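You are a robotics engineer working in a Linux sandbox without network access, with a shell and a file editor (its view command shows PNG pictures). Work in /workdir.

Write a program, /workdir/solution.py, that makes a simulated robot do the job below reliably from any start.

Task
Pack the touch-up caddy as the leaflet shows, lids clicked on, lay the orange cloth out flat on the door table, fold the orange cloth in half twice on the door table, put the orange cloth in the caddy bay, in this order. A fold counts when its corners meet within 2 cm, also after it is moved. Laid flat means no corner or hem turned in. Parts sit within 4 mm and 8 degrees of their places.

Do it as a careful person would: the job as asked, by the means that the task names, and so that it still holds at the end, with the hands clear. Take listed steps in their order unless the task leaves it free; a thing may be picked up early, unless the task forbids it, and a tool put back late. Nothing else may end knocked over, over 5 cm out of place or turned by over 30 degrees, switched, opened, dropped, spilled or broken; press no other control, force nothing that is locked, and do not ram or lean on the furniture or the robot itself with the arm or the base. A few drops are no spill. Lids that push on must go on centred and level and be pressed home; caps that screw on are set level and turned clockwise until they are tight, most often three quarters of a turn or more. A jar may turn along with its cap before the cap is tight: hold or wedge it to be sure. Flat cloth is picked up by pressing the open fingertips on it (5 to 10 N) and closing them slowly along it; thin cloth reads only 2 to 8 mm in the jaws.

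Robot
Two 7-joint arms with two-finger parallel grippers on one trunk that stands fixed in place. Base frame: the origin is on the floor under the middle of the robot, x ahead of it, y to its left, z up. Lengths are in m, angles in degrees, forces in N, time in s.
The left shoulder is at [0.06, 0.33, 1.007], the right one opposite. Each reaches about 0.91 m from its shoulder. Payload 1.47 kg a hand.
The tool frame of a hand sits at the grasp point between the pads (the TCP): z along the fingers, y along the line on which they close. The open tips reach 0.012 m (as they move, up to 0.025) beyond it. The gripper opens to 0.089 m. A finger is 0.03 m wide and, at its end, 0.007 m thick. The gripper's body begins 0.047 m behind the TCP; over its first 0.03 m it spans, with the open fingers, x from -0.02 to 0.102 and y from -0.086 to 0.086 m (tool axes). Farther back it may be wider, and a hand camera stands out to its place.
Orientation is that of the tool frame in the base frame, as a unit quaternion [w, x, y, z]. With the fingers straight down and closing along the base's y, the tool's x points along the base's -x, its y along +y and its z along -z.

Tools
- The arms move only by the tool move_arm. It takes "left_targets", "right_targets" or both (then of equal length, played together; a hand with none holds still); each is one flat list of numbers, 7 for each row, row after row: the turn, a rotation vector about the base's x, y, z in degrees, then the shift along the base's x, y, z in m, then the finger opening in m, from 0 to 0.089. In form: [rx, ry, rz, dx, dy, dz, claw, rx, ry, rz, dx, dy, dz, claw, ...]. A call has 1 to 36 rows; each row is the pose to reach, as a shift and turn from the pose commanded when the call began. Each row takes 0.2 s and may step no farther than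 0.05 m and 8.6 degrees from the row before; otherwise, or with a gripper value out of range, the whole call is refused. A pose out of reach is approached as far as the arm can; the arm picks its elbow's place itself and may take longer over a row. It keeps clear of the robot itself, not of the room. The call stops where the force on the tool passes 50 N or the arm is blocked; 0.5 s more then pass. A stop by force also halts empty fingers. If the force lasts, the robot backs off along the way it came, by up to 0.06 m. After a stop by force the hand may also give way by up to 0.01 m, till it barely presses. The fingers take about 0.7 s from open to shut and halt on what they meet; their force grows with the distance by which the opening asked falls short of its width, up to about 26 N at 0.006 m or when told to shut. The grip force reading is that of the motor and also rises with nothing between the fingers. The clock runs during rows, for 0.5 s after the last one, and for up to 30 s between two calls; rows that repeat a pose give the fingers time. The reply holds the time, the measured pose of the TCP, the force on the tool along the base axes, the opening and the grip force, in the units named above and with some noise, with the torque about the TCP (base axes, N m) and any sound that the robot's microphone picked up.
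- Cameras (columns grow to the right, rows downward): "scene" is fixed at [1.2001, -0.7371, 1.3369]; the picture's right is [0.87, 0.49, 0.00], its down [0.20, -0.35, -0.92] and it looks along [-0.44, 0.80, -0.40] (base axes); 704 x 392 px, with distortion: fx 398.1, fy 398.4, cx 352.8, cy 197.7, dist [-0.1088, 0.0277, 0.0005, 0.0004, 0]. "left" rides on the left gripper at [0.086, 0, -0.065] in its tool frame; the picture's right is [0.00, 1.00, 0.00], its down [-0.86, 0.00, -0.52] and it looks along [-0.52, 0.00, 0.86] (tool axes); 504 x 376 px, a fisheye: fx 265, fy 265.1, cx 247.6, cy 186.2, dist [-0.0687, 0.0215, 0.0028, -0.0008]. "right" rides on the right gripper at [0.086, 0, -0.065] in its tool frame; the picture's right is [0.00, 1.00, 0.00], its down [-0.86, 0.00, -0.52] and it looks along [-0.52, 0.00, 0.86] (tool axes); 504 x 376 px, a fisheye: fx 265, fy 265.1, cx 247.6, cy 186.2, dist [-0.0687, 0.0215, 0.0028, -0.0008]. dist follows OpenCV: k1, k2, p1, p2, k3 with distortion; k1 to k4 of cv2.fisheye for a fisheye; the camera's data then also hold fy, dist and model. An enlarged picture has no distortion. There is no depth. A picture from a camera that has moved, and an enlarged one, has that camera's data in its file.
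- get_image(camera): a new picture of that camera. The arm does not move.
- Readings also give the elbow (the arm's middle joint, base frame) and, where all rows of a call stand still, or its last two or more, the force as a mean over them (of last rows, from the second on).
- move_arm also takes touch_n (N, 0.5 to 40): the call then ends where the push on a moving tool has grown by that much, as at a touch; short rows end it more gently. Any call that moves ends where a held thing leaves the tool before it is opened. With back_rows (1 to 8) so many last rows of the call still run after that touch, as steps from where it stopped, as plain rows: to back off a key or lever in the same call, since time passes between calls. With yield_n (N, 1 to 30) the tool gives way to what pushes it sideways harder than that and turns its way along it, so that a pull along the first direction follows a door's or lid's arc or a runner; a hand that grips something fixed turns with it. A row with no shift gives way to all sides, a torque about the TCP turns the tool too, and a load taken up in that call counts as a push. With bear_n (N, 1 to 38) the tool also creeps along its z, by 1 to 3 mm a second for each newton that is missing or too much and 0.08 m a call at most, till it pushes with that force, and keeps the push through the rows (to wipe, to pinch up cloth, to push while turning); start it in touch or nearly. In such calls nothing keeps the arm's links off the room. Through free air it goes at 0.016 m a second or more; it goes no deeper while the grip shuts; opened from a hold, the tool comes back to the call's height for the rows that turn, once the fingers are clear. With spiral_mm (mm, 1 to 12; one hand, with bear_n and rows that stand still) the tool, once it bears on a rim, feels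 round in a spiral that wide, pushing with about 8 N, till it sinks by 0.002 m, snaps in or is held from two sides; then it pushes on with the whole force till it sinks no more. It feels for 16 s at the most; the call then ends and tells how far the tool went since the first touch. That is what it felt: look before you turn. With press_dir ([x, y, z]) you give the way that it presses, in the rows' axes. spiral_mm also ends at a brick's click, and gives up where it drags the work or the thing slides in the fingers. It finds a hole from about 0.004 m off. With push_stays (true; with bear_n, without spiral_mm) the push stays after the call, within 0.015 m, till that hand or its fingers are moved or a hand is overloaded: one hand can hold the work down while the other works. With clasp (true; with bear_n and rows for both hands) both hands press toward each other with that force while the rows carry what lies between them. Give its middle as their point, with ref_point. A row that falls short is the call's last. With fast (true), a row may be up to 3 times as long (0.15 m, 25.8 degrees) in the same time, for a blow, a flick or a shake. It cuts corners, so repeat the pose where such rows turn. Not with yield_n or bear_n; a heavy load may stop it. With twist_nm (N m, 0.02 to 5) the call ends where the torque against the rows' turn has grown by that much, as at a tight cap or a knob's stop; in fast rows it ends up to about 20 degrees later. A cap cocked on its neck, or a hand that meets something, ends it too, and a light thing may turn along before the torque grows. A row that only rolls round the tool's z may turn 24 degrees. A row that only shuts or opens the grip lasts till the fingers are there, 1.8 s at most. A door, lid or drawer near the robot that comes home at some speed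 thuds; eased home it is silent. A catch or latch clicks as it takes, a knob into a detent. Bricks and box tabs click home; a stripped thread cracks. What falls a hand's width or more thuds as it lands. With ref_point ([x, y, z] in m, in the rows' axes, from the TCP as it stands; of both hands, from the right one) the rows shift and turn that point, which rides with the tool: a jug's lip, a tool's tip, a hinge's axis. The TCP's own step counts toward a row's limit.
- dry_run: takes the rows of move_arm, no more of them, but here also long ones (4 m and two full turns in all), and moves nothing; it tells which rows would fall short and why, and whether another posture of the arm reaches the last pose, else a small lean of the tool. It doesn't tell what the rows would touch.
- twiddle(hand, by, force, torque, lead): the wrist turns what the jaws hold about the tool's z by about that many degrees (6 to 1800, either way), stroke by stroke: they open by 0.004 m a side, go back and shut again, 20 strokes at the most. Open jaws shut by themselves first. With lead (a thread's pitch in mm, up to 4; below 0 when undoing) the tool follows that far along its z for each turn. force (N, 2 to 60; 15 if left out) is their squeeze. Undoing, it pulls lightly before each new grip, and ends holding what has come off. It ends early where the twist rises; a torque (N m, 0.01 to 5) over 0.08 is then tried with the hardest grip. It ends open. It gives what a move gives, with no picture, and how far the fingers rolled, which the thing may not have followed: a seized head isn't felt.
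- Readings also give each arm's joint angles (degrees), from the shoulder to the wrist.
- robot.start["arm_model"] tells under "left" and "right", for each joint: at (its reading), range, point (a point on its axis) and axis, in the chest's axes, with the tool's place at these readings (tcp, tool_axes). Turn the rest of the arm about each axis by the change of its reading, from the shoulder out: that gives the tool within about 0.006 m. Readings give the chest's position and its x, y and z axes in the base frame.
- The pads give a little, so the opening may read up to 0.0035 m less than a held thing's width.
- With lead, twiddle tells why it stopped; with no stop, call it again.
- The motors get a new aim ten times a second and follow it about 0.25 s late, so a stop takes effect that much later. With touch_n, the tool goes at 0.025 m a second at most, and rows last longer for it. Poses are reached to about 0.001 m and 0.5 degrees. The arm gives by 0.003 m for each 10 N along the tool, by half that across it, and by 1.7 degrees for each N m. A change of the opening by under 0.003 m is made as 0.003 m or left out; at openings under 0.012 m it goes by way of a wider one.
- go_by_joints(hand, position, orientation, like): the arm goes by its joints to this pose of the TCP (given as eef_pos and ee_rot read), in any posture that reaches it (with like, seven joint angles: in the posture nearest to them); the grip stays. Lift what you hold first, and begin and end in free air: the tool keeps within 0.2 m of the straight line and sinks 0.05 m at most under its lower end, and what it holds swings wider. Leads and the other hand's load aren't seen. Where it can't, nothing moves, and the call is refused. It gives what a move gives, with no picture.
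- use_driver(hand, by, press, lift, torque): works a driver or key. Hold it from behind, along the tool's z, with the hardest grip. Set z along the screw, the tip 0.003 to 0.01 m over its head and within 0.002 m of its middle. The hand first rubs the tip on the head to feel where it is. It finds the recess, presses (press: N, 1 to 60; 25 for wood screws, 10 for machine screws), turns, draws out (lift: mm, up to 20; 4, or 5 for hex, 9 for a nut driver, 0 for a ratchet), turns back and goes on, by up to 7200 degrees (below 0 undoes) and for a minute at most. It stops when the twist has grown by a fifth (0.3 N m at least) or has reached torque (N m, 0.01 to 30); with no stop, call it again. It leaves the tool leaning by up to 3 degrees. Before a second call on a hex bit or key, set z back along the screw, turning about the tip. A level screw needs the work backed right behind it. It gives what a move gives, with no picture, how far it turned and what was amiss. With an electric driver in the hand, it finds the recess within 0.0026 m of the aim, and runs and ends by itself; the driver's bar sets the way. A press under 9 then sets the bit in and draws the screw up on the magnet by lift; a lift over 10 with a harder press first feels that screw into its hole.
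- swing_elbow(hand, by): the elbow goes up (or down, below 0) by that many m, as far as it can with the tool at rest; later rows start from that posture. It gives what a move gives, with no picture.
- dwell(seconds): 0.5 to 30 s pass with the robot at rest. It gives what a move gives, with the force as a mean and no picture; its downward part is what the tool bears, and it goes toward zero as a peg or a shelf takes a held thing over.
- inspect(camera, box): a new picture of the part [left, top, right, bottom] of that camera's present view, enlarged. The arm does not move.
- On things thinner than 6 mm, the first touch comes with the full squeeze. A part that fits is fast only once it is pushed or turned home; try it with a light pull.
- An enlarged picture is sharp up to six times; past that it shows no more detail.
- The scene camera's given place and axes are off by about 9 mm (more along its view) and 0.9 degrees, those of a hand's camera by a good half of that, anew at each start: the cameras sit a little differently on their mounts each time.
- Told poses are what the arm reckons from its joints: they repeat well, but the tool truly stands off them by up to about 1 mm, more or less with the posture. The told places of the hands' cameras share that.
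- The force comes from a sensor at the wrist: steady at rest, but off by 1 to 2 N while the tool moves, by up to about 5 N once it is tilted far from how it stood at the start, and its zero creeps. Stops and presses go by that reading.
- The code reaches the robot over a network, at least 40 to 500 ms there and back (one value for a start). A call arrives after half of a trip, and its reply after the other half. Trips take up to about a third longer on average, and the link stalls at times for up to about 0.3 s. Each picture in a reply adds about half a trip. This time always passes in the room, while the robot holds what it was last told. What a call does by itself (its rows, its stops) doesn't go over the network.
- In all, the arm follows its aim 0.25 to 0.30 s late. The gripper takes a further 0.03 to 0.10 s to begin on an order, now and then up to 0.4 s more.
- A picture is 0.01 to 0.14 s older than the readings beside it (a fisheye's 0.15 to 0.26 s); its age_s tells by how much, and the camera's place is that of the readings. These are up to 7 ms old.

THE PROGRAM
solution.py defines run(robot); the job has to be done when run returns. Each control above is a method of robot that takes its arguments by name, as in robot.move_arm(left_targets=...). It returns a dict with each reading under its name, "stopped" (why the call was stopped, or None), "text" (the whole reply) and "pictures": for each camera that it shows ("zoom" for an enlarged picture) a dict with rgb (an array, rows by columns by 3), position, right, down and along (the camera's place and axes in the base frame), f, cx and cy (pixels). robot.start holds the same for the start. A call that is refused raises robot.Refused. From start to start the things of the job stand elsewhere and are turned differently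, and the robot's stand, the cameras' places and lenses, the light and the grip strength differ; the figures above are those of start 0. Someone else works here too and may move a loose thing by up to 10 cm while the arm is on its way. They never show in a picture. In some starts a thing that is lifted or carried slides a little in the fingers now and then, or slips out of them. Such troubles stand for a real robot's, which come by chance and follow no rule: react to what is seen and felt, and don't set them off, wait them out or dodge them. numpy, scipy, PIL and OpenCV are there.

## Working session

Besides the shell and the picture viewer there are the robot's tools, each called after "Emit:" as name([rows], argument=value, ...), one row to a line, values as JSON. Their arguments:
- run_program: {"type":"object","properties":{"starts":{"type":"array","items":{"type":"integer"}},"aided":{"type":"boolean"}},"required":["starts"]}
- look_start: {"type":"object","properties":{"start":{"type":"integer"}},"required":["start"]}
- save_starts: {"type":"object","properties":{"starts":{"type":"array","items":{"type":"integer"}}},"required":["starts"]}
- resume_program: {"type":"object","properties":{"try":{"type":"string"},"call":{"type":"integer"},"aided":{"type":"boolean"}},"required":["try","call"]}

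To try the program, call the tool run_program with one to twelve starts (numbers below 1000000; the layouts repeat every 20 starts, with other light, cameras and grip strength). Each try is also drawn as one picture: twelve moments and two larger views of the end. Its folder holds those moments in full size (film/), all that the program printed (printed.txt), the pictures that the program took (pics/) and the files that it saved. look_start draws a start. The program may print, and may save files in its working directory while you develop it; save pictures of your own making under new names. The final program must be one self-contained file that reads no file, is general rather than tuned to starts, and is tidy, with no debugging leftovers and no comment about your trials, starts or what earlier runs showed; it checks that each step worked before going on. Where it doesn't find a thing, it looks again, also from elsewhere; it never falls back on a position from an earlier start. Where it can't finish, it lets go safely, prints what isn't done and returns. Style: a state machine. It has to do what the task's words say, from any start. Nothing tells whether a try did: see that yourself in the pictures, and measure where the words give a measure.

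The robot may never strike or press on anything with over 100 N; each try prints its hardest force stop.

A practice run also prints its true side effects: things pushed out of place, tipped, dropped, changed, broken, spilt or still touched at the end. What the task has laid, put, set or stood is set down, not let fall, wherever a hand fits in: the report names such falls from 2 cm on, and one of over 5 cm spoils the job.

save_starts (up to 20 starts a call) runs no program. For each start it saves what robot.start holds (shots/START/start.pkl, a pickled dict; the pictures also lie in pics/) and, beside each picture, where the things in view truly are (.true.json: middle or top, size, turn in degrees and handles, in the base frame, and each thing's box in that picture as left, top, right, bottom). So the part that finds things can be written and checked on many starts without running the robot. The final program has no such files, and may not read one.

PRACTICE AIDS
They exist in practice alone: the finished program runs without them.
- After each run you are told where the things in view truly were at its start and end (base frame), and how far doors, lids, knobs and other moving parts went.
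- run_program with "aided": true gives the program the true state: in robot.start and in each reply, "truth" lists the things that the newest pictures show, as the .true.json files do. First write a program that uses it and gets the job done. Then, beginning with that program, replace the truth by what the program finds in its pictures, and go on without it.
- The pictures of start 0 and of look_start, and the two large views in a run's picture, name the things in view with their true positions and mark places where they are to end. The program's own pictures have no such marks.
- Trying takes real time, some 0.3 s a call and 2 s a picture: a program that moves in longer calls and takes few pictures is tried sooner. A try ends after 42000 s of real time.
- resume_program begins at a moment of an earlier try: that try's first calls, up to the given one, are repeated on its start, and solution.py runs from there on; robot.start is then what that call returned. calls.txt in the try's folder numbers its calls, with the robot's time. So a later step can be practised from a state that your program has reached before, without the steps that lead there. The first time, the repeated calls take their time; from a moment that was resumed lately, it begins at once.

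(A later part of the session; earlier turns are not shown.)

View /workdir/tmp/z.png

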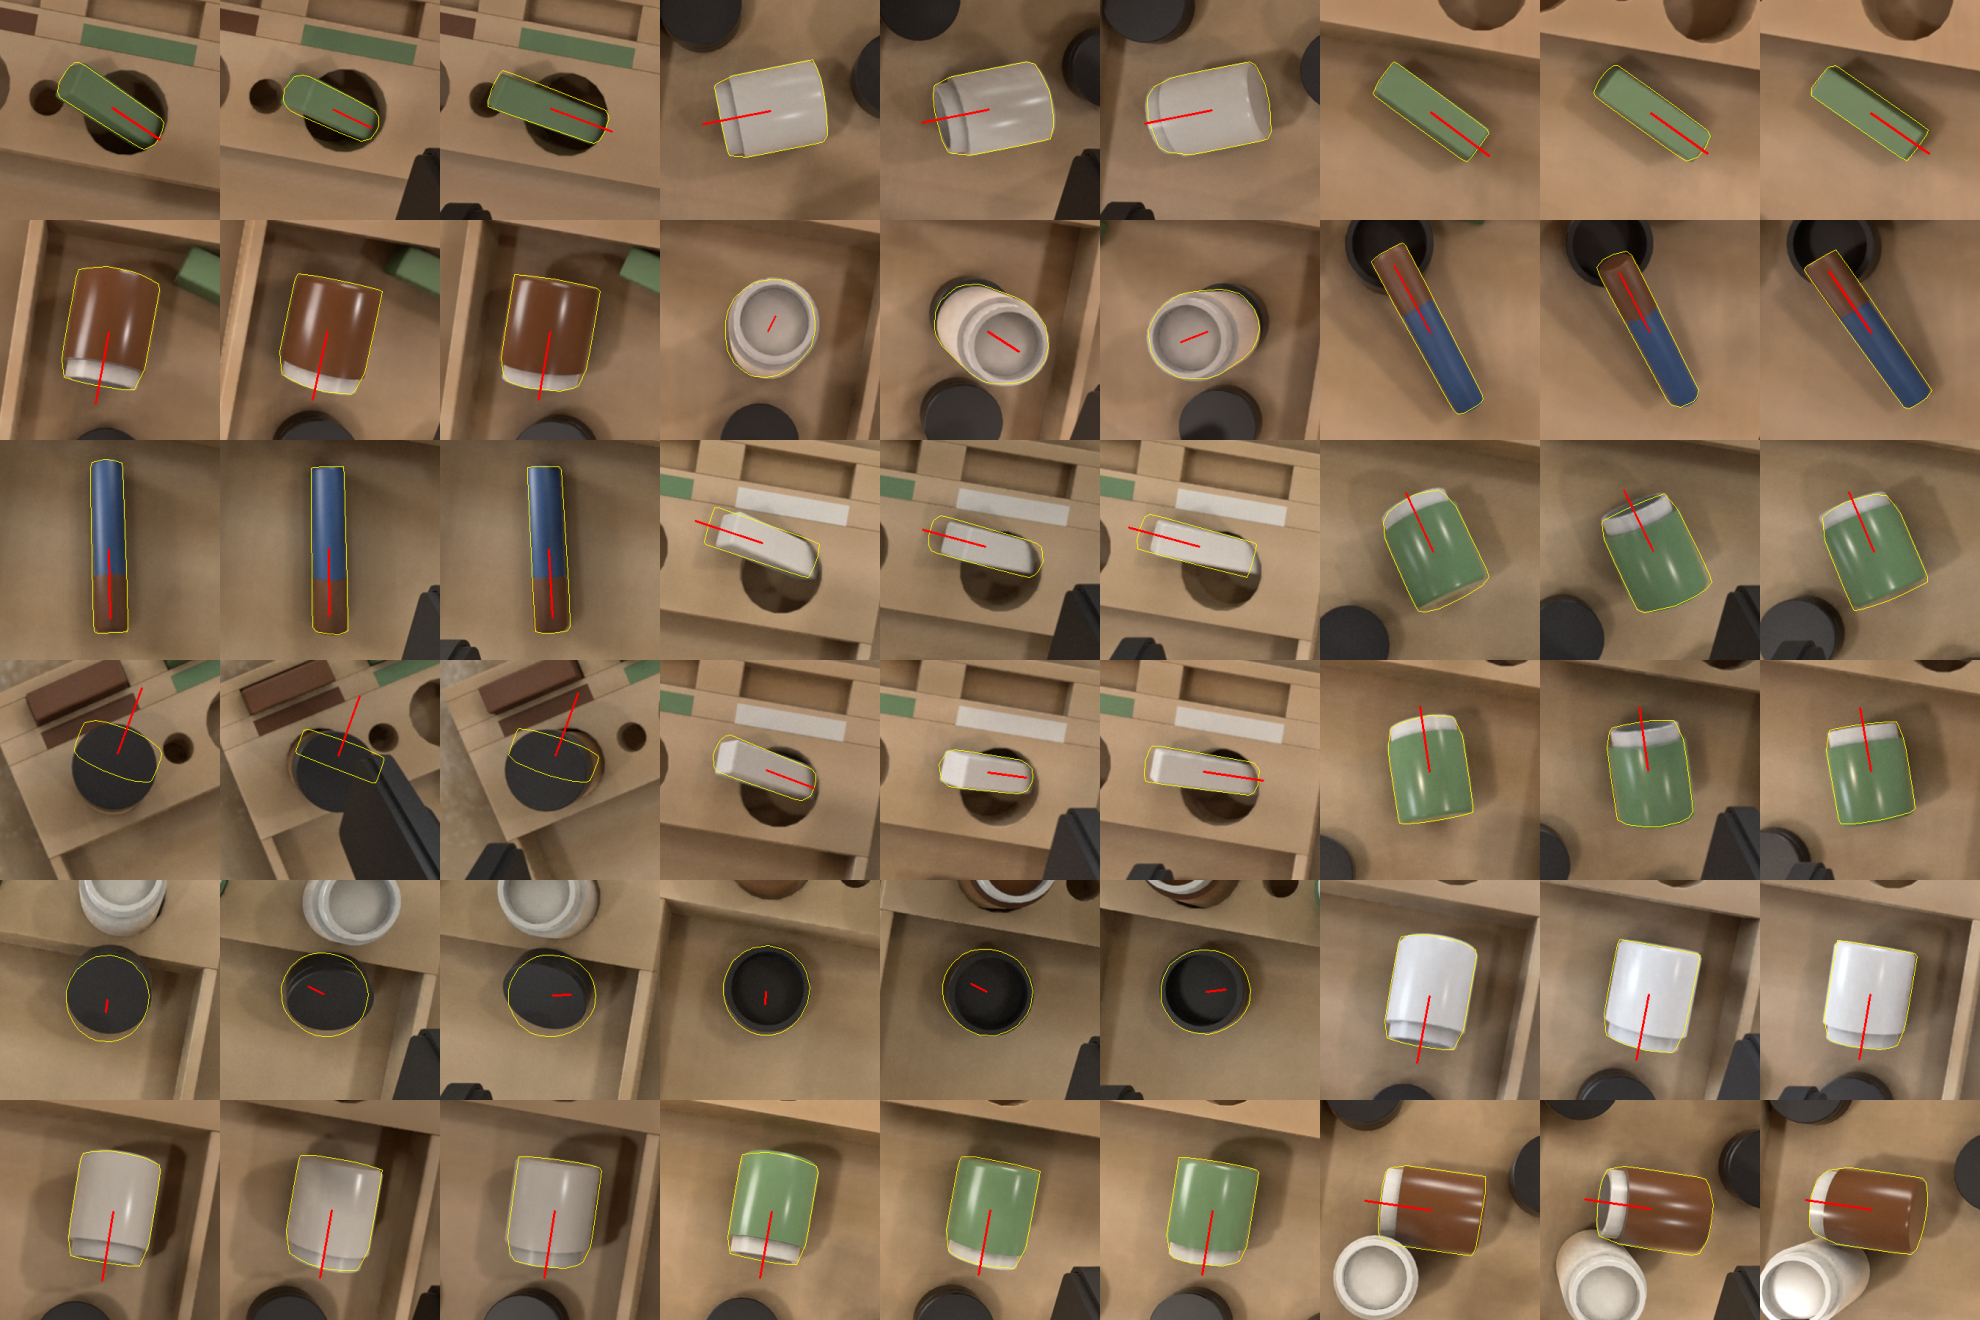

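```bash
cd /workdir; wc -l src/*; cat mk.sh; ls dev tmp | head -150
```

```text
  209 src/a_motion.py
  150 src/b_vis.py
  256 src/c_parts.py
  127 src/c_strays.py
   48 src/d_stand.py
  174 src/e_cloth.py
  246 src/f_pack.py
  488 src/g_fold.py
   55 src/h_job.py
   58 src/z_dbg.py
 1811 total
#!/bin/bash
# mk.sh [experiment files]: dev build;  mk.sh final: without debug lines
cd /workdir
if [ "$1" = final ]; then cat src/[a-h]_*.py | grep -v '#dbg' > solution.py; else cat src/[a-h]_*.py src/z_dbg.py "$@" > solution.py; fi
python -m py_compile solution.py
dev:
base.py
cloth.py
dbg.py
e1.py
e2.py
e3.py
e4.py
e5.py
e6.py
e7.py
e8.py
e9.py
job_pack.py
kin.py
lab.py
motion.py
pack.py
rows.py
sheet.py
util.py
vis.py
x1.py
x10.py
x11.py
x12.py
x2.py
x3.py
x4.py
x5.py
x6.py
x7.py
x8.py
x9.py

tmp:
cal16.npy
cal3.npy
cal4.npy
cal8.npy
col.py
col2.py
drops.py
f1.py
f1.txt
f2.py
fake.py
joints.txt
k1.py
scenes0.png
scenes1.png
see00.png
see01.png
see02.png
see03.png
see04.png
sol.py
strokes.py
t1.py
t10.py
t11.py
t2.py
t3.py
t4.py
t5.py
t6.py
t7.py
t8.py
t9.py
v1.py
z.png
```

```bash
cd /workdir; cat src/a_motion.py src/b_vis.py
```

```text
"""Packs the touch-up caddy, lays the orange cloth out, folds it twice and puts it into the caddy's bay.

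The job is a state machine: every state is a method that does one step, checks it and returns the next state.
The left hand's camera does all the looking. The leaflet's stand is slid aside for the work with both hands and put back.
Lengths are in metres, angles in degrees.
"""
from dataclasses import dataclass
from itertools import islice, permutations, product

import cv2
import numpy as np
from scipy.ndimage import gaussian_filter1d, maximum_filter1d
from scipy.optimize import least_squares
from scipy.spatial.transform import Rotation as Rot

TABLE, TABLE_NEAR, TABLE_FAR = 0.88, 0.37, 1.03
UP = np.array([0.0, 0.0, 1.0])
WIDE = 0.089
HALF_FINGER, FINGERTIP = 0.014, 0.007   # half a finger's width; the thickness of its end
CAMERA_PLACE = np.array([0.086, 0.0, -0.065])
CAMERA_AXES = np.array([[0.0, 1.0, 0.0], [-0.857, 0.0, -0.515], [-0.515, 0.0, 0.857]]).T


class Trouble(Exception):
    """The job cannot go on."""


# ---------------------------------------------------------------- geometry

def at(xy, z):
    xy = np.asarray(xy, float)[..., :2]
    return np.concatenate([xy, np.broadcast_to(z, xy.shape[:-1])[..., None]], -1)


def along(angle):
    return np.stack([np.cos(np.radians(angle)), np.sin(np.radians(angle))], -1)


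def turned(xy, angle):
    return np.asarray(xy, float) @ np.array([along(angle), along(angle + 90)])


def length(v):
    return np.linalg.norm(v, axis=-1)


def unit(v):
    return np.asarray(v, float) / np.maximum(length(v), 1e-9)[..., None]


def cross(a, b):
    return a[..., 0] * b[..., 1] - a[..., 1] * b[..., 0]


def heading(v):
    return float(np.degrees(np.arctan2(v[1], v[0])))


def wrap(angle, period=360.0):
    return (angle + period / 2) % period - period / 2


def placed(pose, xy):
    """Points of a thing's own frame in the base frame; its pose is (x, y, yaw)."""
    return pose[:2] + turned(np.asarray(xy)[..., :2], pose[2])


def own(pose, xy):
    """Points of the base frame in a thing's own frame."""
    return turned(np.asarray(xy)[..., :2] - pose[:2], -pose[2])


# ---------------------------------------------------------------- arms

def tool(yaw, tilt=0.0):
    """Orientation with the camera's side toward `yaw` and the fingers tilted that way from straight down."""
    return Rot.from_euler('ZY', [yaw, -tilt], degrees=True).as_matrix() @ np.diag([1.0, -1.0, -1.0])


def tip_length(opening):
    return 0.025 - 2.2 * (opening - 0.012) ** 2


def tip_pose(xy, z, yaw, tilt, opening):
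    """Pose that has the fingertips over a spot with their lowest edge at z."""
    R = tool(yaw, tilt)
    return at(xy, z + HALF_FINGER * abs(R[2, 0])) - tip_length(opening) * R[:, 2], R


def clearance(p, R, opening, cloud):
    """Least distance from the hand to the points; below zero where it would hit them."""
    x, y, z = ((cloud - p) @ R).T
    behind = tip_length(opening) - z
    fingers = np.max([abs(x) - 0.015, abs(y) - opening / 2 - 0.0075 - 0.5 * np.clip(behind, 0, 0.055), -behind], 0)
    body = np.max([abs(x - 0.04) - 0.065, abs(y) - 0.086, z + 0.047], 0)
    wrist = np.max([abs(x) - 0.05, abs(y) - 0.086, z + 0.075], 0)
    return min(fingers.min(), body.min(), wrist.min())


def rows_between(first, last, step, turn_step):
    """Evenly spaced rows that lead from one row to another; a row holds (position, orientation, opening) for each arm."""
    legs = [(np.subtract(q, p), Rot.from_matrix(S @ R.T).as_rotvec(degrees=True), wide - claw) for (p, R, claw), (q, S, wide) in zip(first, last)]
    count = int(np.ceil(max(max(length(shift) / step, length(turn) / turn_step, 1) for shift, turn, _ in legs)))
    return [[(p + s * shift, Rot.from_rotvec(s * turn, degrees=True).as_matrix() @ R, claw + s * widening)
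             for (p, R, claw), (shift, turn, widening) in zip(first, legs)] for s in np.arange(1, count + 1) / count]


def leaning(lean):
    """The turn that makes upright fingers point by so many degrees along x and y."""
    return Rot.from_rotvec([lean[1], -lean[0], 0], degrees=True).as_matrix()


def carrying(xy, height, yaw, lean=(0.0, 0.0)):
    """Pose with the shut fingertips that high over the table."""
    R = leaning(lean) @ tool(yaw)
    return at(xy, TABLE + height) - tip_length(0) * R[:, 2], R


def one_finger(xy, height, R, claw, side):
    """Pose that has the inner edge of one fingertip, the one on that side, that high over a spot of the table."""
    return at(xy, TABLE + height) - tip_length(claw) * R[:, 2] - np.sign(R[:2, 1] @ side) * claw / 2 * R[:, 1], R, claw


class Arm:
    """One arm's latest readings, and its reach."""

    def __init__(self, side):
        self.side = side
        self.shoulder = np.array([0.06, 0.33 if side == 'left' else -0.33, 1.007])
        self.claw = WIDE
        self.p = self.R = self.width = self.force = self.joints = None

    def read(self, reply):
        w, x, y, z = reply[self.side + '_ee_rot']
        self.p, self.R = np.array(reply[self.side + '_eef_pos']), Rot.from_quat([x, y, z, w]).as_matrix()
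        self.width, self.force = reply[self.side + '_width'], np.array(reply[self.side + '_contact_force'])
        self.joints = reply[self.side + '_joint angles']

    def reaches(self, p, R, stretch=0.63):
        to_wrist = p - 0.247 * R[:, 2] - self.shoulder
        ahead = to_wrist @ R[:, 2]
        return np.hypot(ahead, np.sqrt(to_wrist @ to_wrist - ahead ** 2) - 0.076) < stretch

    def least_tilt(self, xy, z, yaw):
        """The least tilt with which the fingertips reach a spot; 90 if there is none."""
        return next((tilt for tilt in np.arange(0, 60, 2.0) if self.reaches(*tip_pose(xy, z, yaw, tilt, 0.03))), 90.0)

    def within_reach(self, p, R, claw):
        """The pose itself, or with the least outward lean about the fingertips that lets the arm reach it."""
        tips = p + tip_length(claw) * R[:, 2]
        for lean in range(70):
            leant = leaning(lean * unit(tips[:2] - self.shoulder[:2])) @ R
            if self.reaches(tips - tip_length(claw) * leant[:, 2], leant, 0.642):
                return tips - tip_length(claw) * leant[:, 2], leant, claw
        return p, R, claw


class Rig:
    """Moves the arms through poses of the base frame."""

    def __init__(self, robot):
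        self.robot = robot
        self.arms = self.left, self.right = Arm('left'), Arm('right')
        self.reply = None
        self.read(robot.start)

    def read(self, reply):
        self.reply = reply
        for arm in self.arms:
            arm.read(reply)
        return reply['stopped']

    def move(self, plans, step=0.045, still=0, **options):
        """Each arm of `plans` passes its equally many goals (position, orientation[, opening]), where None keeps a value. Returns why it stopped, if so."""
        aim = [(arm.p, arm.R, arm.claw) for arm in plans]
        track = [aim]
        for goals in zip(*plans.values()):
            last, aim = aim, [[old if new is None else new for old, new in zip(pose, (*goal, None))] for pose, goal in zip(aim, goals)]
            for row in rows_between(last, aim, step, 8):
                track += rows_between(track[-1], [arm.within_reach(*pose) for arm, pose in zip(plans, row)], 0.048, 8.4)
        track = track[1:] + track[-1:] * still
        for first in range(0, len(track), 36):
            part, rows = dict(zip(plans, zip(*track[first:first + 36]))), {}
            for arm, poses in part.items():
                arm.claw = poses[-1][2]
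                rows[arm.side + '_targets'] = [float(v) for p, R, claw in poses for v in (
                    *Rot.from_matrix(R @ arm.R.T).as_rotvec(degrees=True), *(p - arm.p), np.clip(claw, 0, WIDE))]
            stopped = self.read(self.robot.move_arm(**rows, **options))
            dbg_move(self, part, options)  #dbg
            if stopped:
                return stopped
            if 'bear_n' not in options and any(length(arm.p - poses[-1][0]) > 0.012 for arm, poses in part.items()):
                return 'fell short'
        return None

    def go(self, arm, *goals, **options):
        return self.move({arm: goals}, **options)

    def swing(self, arm, p, R, like):
        x, y, z, w = Rot.from_matrix(R).as_quat()
        return self.read(self.robot.go_by_joints(hand=arm.side, position=[float(v) for v in p], orientation=[w, x, y, z], like=like))

    def raise_elbow(self, arm):
        """With the hand in free air, brings an elbow that has wandered to one side back on top."""
        base, shoulder, roll, elbow, _, wrist, hand = arm.joints
        if abs(roll) > 22:
            dbg('  elbow', arm.side, arm.joints)  #dbg
            self.swing(arm, arm.p, arm.R, [base + roll, shoulder, 0, elbow, 0, wrist, hand])
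            dbg('  ->', arm.joints)  #dbg


# ---------------------------------------------------------------- pictures

class View:
    """An enlarged (undistorted) picture of a hand camera, corrected for how the camera sits on its mount."""

    def __init__(self, picture, mount):
        axes = Rot.from_matrix(np.stack([picture['right'], picture['down'], picture['along']], 1)).as_matrix()
        self.picture = picture
        self.position = picture['position'] + axes @ mount[:3]
        self.axes = axes @ Rot.from_rotvec(mount[3:]).as_matrix()
        self.middle = np.array([picture['cx'], picture['cy']])

    def pixels(self, points):
        d = (points - self.position) @ self.axes
        return self.middle + self.picture['f'] * d[..., :2] / np.maximum(d[..., 2:], 1e-3)

    def points(self, pixels, z):
        rays = at((pixels - self.middle) / self.picture['f'], 1.0) @ self.axes.T
        return (self.position + rays * ((z - self.position[2]) / rays[..., 2])[..., None])[..., :2]

    def colours(self, points):
        """Colours at a two-dimensional array of points; black outside the picture."""
        return cv2.remap(self.picture['rgb'].astype(np.float32), self.pixels(points).astype(np.float32), None, cv2.INTER_LINEAR)


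class Map:
    """A view redrawn on a level plane: rows run along -x, columns along -y."""

    def __init__(self, view, centre, half, z=TABLE, cell=0.001):
        self.cell, self.origin = cell, np.asarray(centre[:2]) + half
        rows, columns = np.indices(np.round(2 * np.broadcast_to(half, 2) / cell).astype(int))
        self.grid = self.xy(np.dstack([columns, rows]))
        self.rgb = view.colours(at(self.grid, z))
        self.seen = cv2.erode((self.rgb.max(2) > 0).astype(np.uint8), np.ones((7, 7), np.uint8)) > 0

    def xy(self, cells):
        return self.origin - np.asarray(cells, float)[..., ::-1] * self.cell

    def cells(self, xy):
        return ((self.origin - np.asarray(xy)[..., :2]) / self.cell)[..., ::-1]


def tints(rgb):
    """Log ratios red/green and green/blue, and log brightness."""
    red, green, blue = np.moveaxis(np.log(rgb + 4), -1, 0)
    return np.stack([red - green, green - blue, green], -1)


class Eye:
    """The left hand's camera."""

    def __init__(self, rig):
        self.rig, self.arm, self.mount = rig, rig.left, np.zeros(6)

    def pose(self, position, yaw=0.0, tilt=31.0):
        R = tool(yaw, tilt)
        return np.asarray(position) - R @ CAMERA_PLACE, R

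    def look(self, centre, half, z=TABLE):
        """Enlarges the part of the picture that shows this patch."""
        patch = at(np.asarray(centre[:2]) + np.array([(a, b) for a in (-1, 0, 1) for b in (-1, 0, 1)]) * half, z)
        d = ((patch - self.arm.p) @ self.arm.R - CAMERA_PLACE) @ CAMERA_AXES
        lens = self.rig.robot.start['pictures']['left']
        size = np.array(lens['rgb'].shape[1::-1])
        angle = np.arccos(unit(d)[:, 2:])
        pixels = [lens['cx'], lens['cy']] + lens['f'] * unit(d[:, :2]) * angle * (1 + lens['dist'][0] * angle ** 2)
        low, high = np.clip(pixels.min(0) - 6, 0, size - 40), np.clip(pixels.max(0) + 6, 40, size)
        reply = self.rig.robot.inspect(camera='left', box=[int(v) for v in (*low, *high)])
        self.truth = reply.get('truth')  #dbg
        return View(reply['pictures']['zoom'], self.mount)


# ---------------------------------------------------------------- the caddy

RACK_TOP, BAY_FLOOR = 0.904, 0.885
PITCH = 0.07
SLOT_X, STRIP_X, MARKER_Y = 0.045, 0.0295, 0.035
BAY_MIDDLE, BAY_HALF = np.array([-0.1245, 0.0]), np.array([0.0995, 0.11])


def circle(centre, radius, count):
    normals = along(np.arange(count) * 360 / count + 5)
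    return np.hstack([centre + radius * normals, normals])


def rectangle(centre, half):
    rows = []
    for axis in (0, 1):
        normal, side = np.eye(2)[axis], np.eye(2)[1 - axis] * half
        for sign in (-1, 1):
            rows += [[*(centre + sign * normal * half + s * side), *(sign * normal)] for s in np.linspace(-0.7, 0.7, 2 + int(half[1 - axis] / 0.004))]
    return np.array(rows)


COLUMNS = -PITCH, 0.0, PITCH
RACK_RIMS = np.vstack([circle([0, y], 0.01825, 32) for y in COLUMNS] + [circle([0, MARKER_Y], 0.0076, 16)]
                      + [rectangle([SLOT_X, y], [0.008, 0.025]) for y in COLUMNS]
                      + [rectangle([STRIP_X, y], [0.0045, 0.025]) for y in COLUMNS])


def spot_rack(view, centre, half):
    """Rough pose of the rack, by its pattern of dark holes, or None."""
    plan = Map(view, centre, half, RACK_TOP, 0.002)
    light = cv2.GaussianBlur(tints(plan.rgb)[..., 2], (0, 0), 1)
    offsets = -0.002 * np.moveaxis(np.indices((141, 141)) - 70, 0, -1)
    best = 0.6, None
    for yaw in range(-45, 46, 3):
        x, y = np.moveaxis(turned(offsets, -yaw), -1, 0)
        dark = (np.hypot(x, wrap(y, PITCH)) < 0.018) | (np.hypot(x, y - MARKER_Y) < 0.008)
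        area = (abs(x) < 0.023) & (abs(y) < 0.104)
        pattern = np.where(area, dark[area].mean() - dark, 0).astype(np.float32)
        weights = area.astype(np.float32) / area.sum()
        spread = cv2.filter2D(light ** 2, -1, weights) - cv2.filter2D(light, -1, weights) ** 2
        match = cv2.filter2D(light, -1, pattern / area.sum()) / np.sqrt(np.maximum(spread, 0.01)) / pattern[area].std()
        if match.max() > best[0]:
            best = match.max(), np.array([*plan.grid.reshape(-1, 2)[match.argmax()], yaw])
    return best[1]


def find_edges(view, rims, pose, z, reach):
    """Pixels of the strongest edges across the rims (rows of point and normal), and which of them were found."""
    steps = np.arange(-reach, reach, 0.0001)
    points = at(placed(pose, rims[:, None, :2] + steps[:, None] * rims[:, None, 2:]), z)
    colours = view.colours(points)
    strength = length(gaussian_filter1d(colours, 3, axis=1, order=1))
    best = strength.argmax(1)
    found = (best > 0) & (best < len(steps) - 1) & (strength.max(1) > 0.6) & (colours.max(2).min(1) > 0)
    return view.pixels(points[np.arange(len(best)), best]), found


def fit_rims(pictures, mount, rims, pose, z, reaches, free_mount=False):
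    """Fits the pose of rims at height z, and on request the camera's mount, to the pictures. Also gives the share of the rims that agree."""
    spread = np.repeat([0.004, 0.008], 3)

    def views(guess):
        return [View(picture, guess[3:] * spread if free_mount else mount) for picture in pictures]

    def misses(guess):
        gaps = [((turned(view.points(pixels, z) - guess[:2], -guess[2]) - rims[:, :2]) * rims[:, 2:]).sum(1)[found]
                for view, (pixels, found) in zip(views(guess), edges)]
        return np.concatenate([*gaps, 0.0003 * guess[3:], [1e-5 * (guess[2] - pose[2])]]) / 0.0003

    fitted = np.r_[pose, mount / spread] if free_mount else np.array(pose, float)
    for reach in reaches:
        edges = [find_edges(view, rims, fitted[:3], z, reach) for view in views(fitted)]
        fitted = least_squares(misses, fitted, loss='cauchy', f_scale=reach / 0.001, x_scale='jac', max_nfev=40).x
    agreeing = (abs(misses(fitted)) < 2.5).sum() / len(rims) / len(pictures)
    return fitted[:3], fitted[3:] * spread if free_mount else mount, agreeing
```

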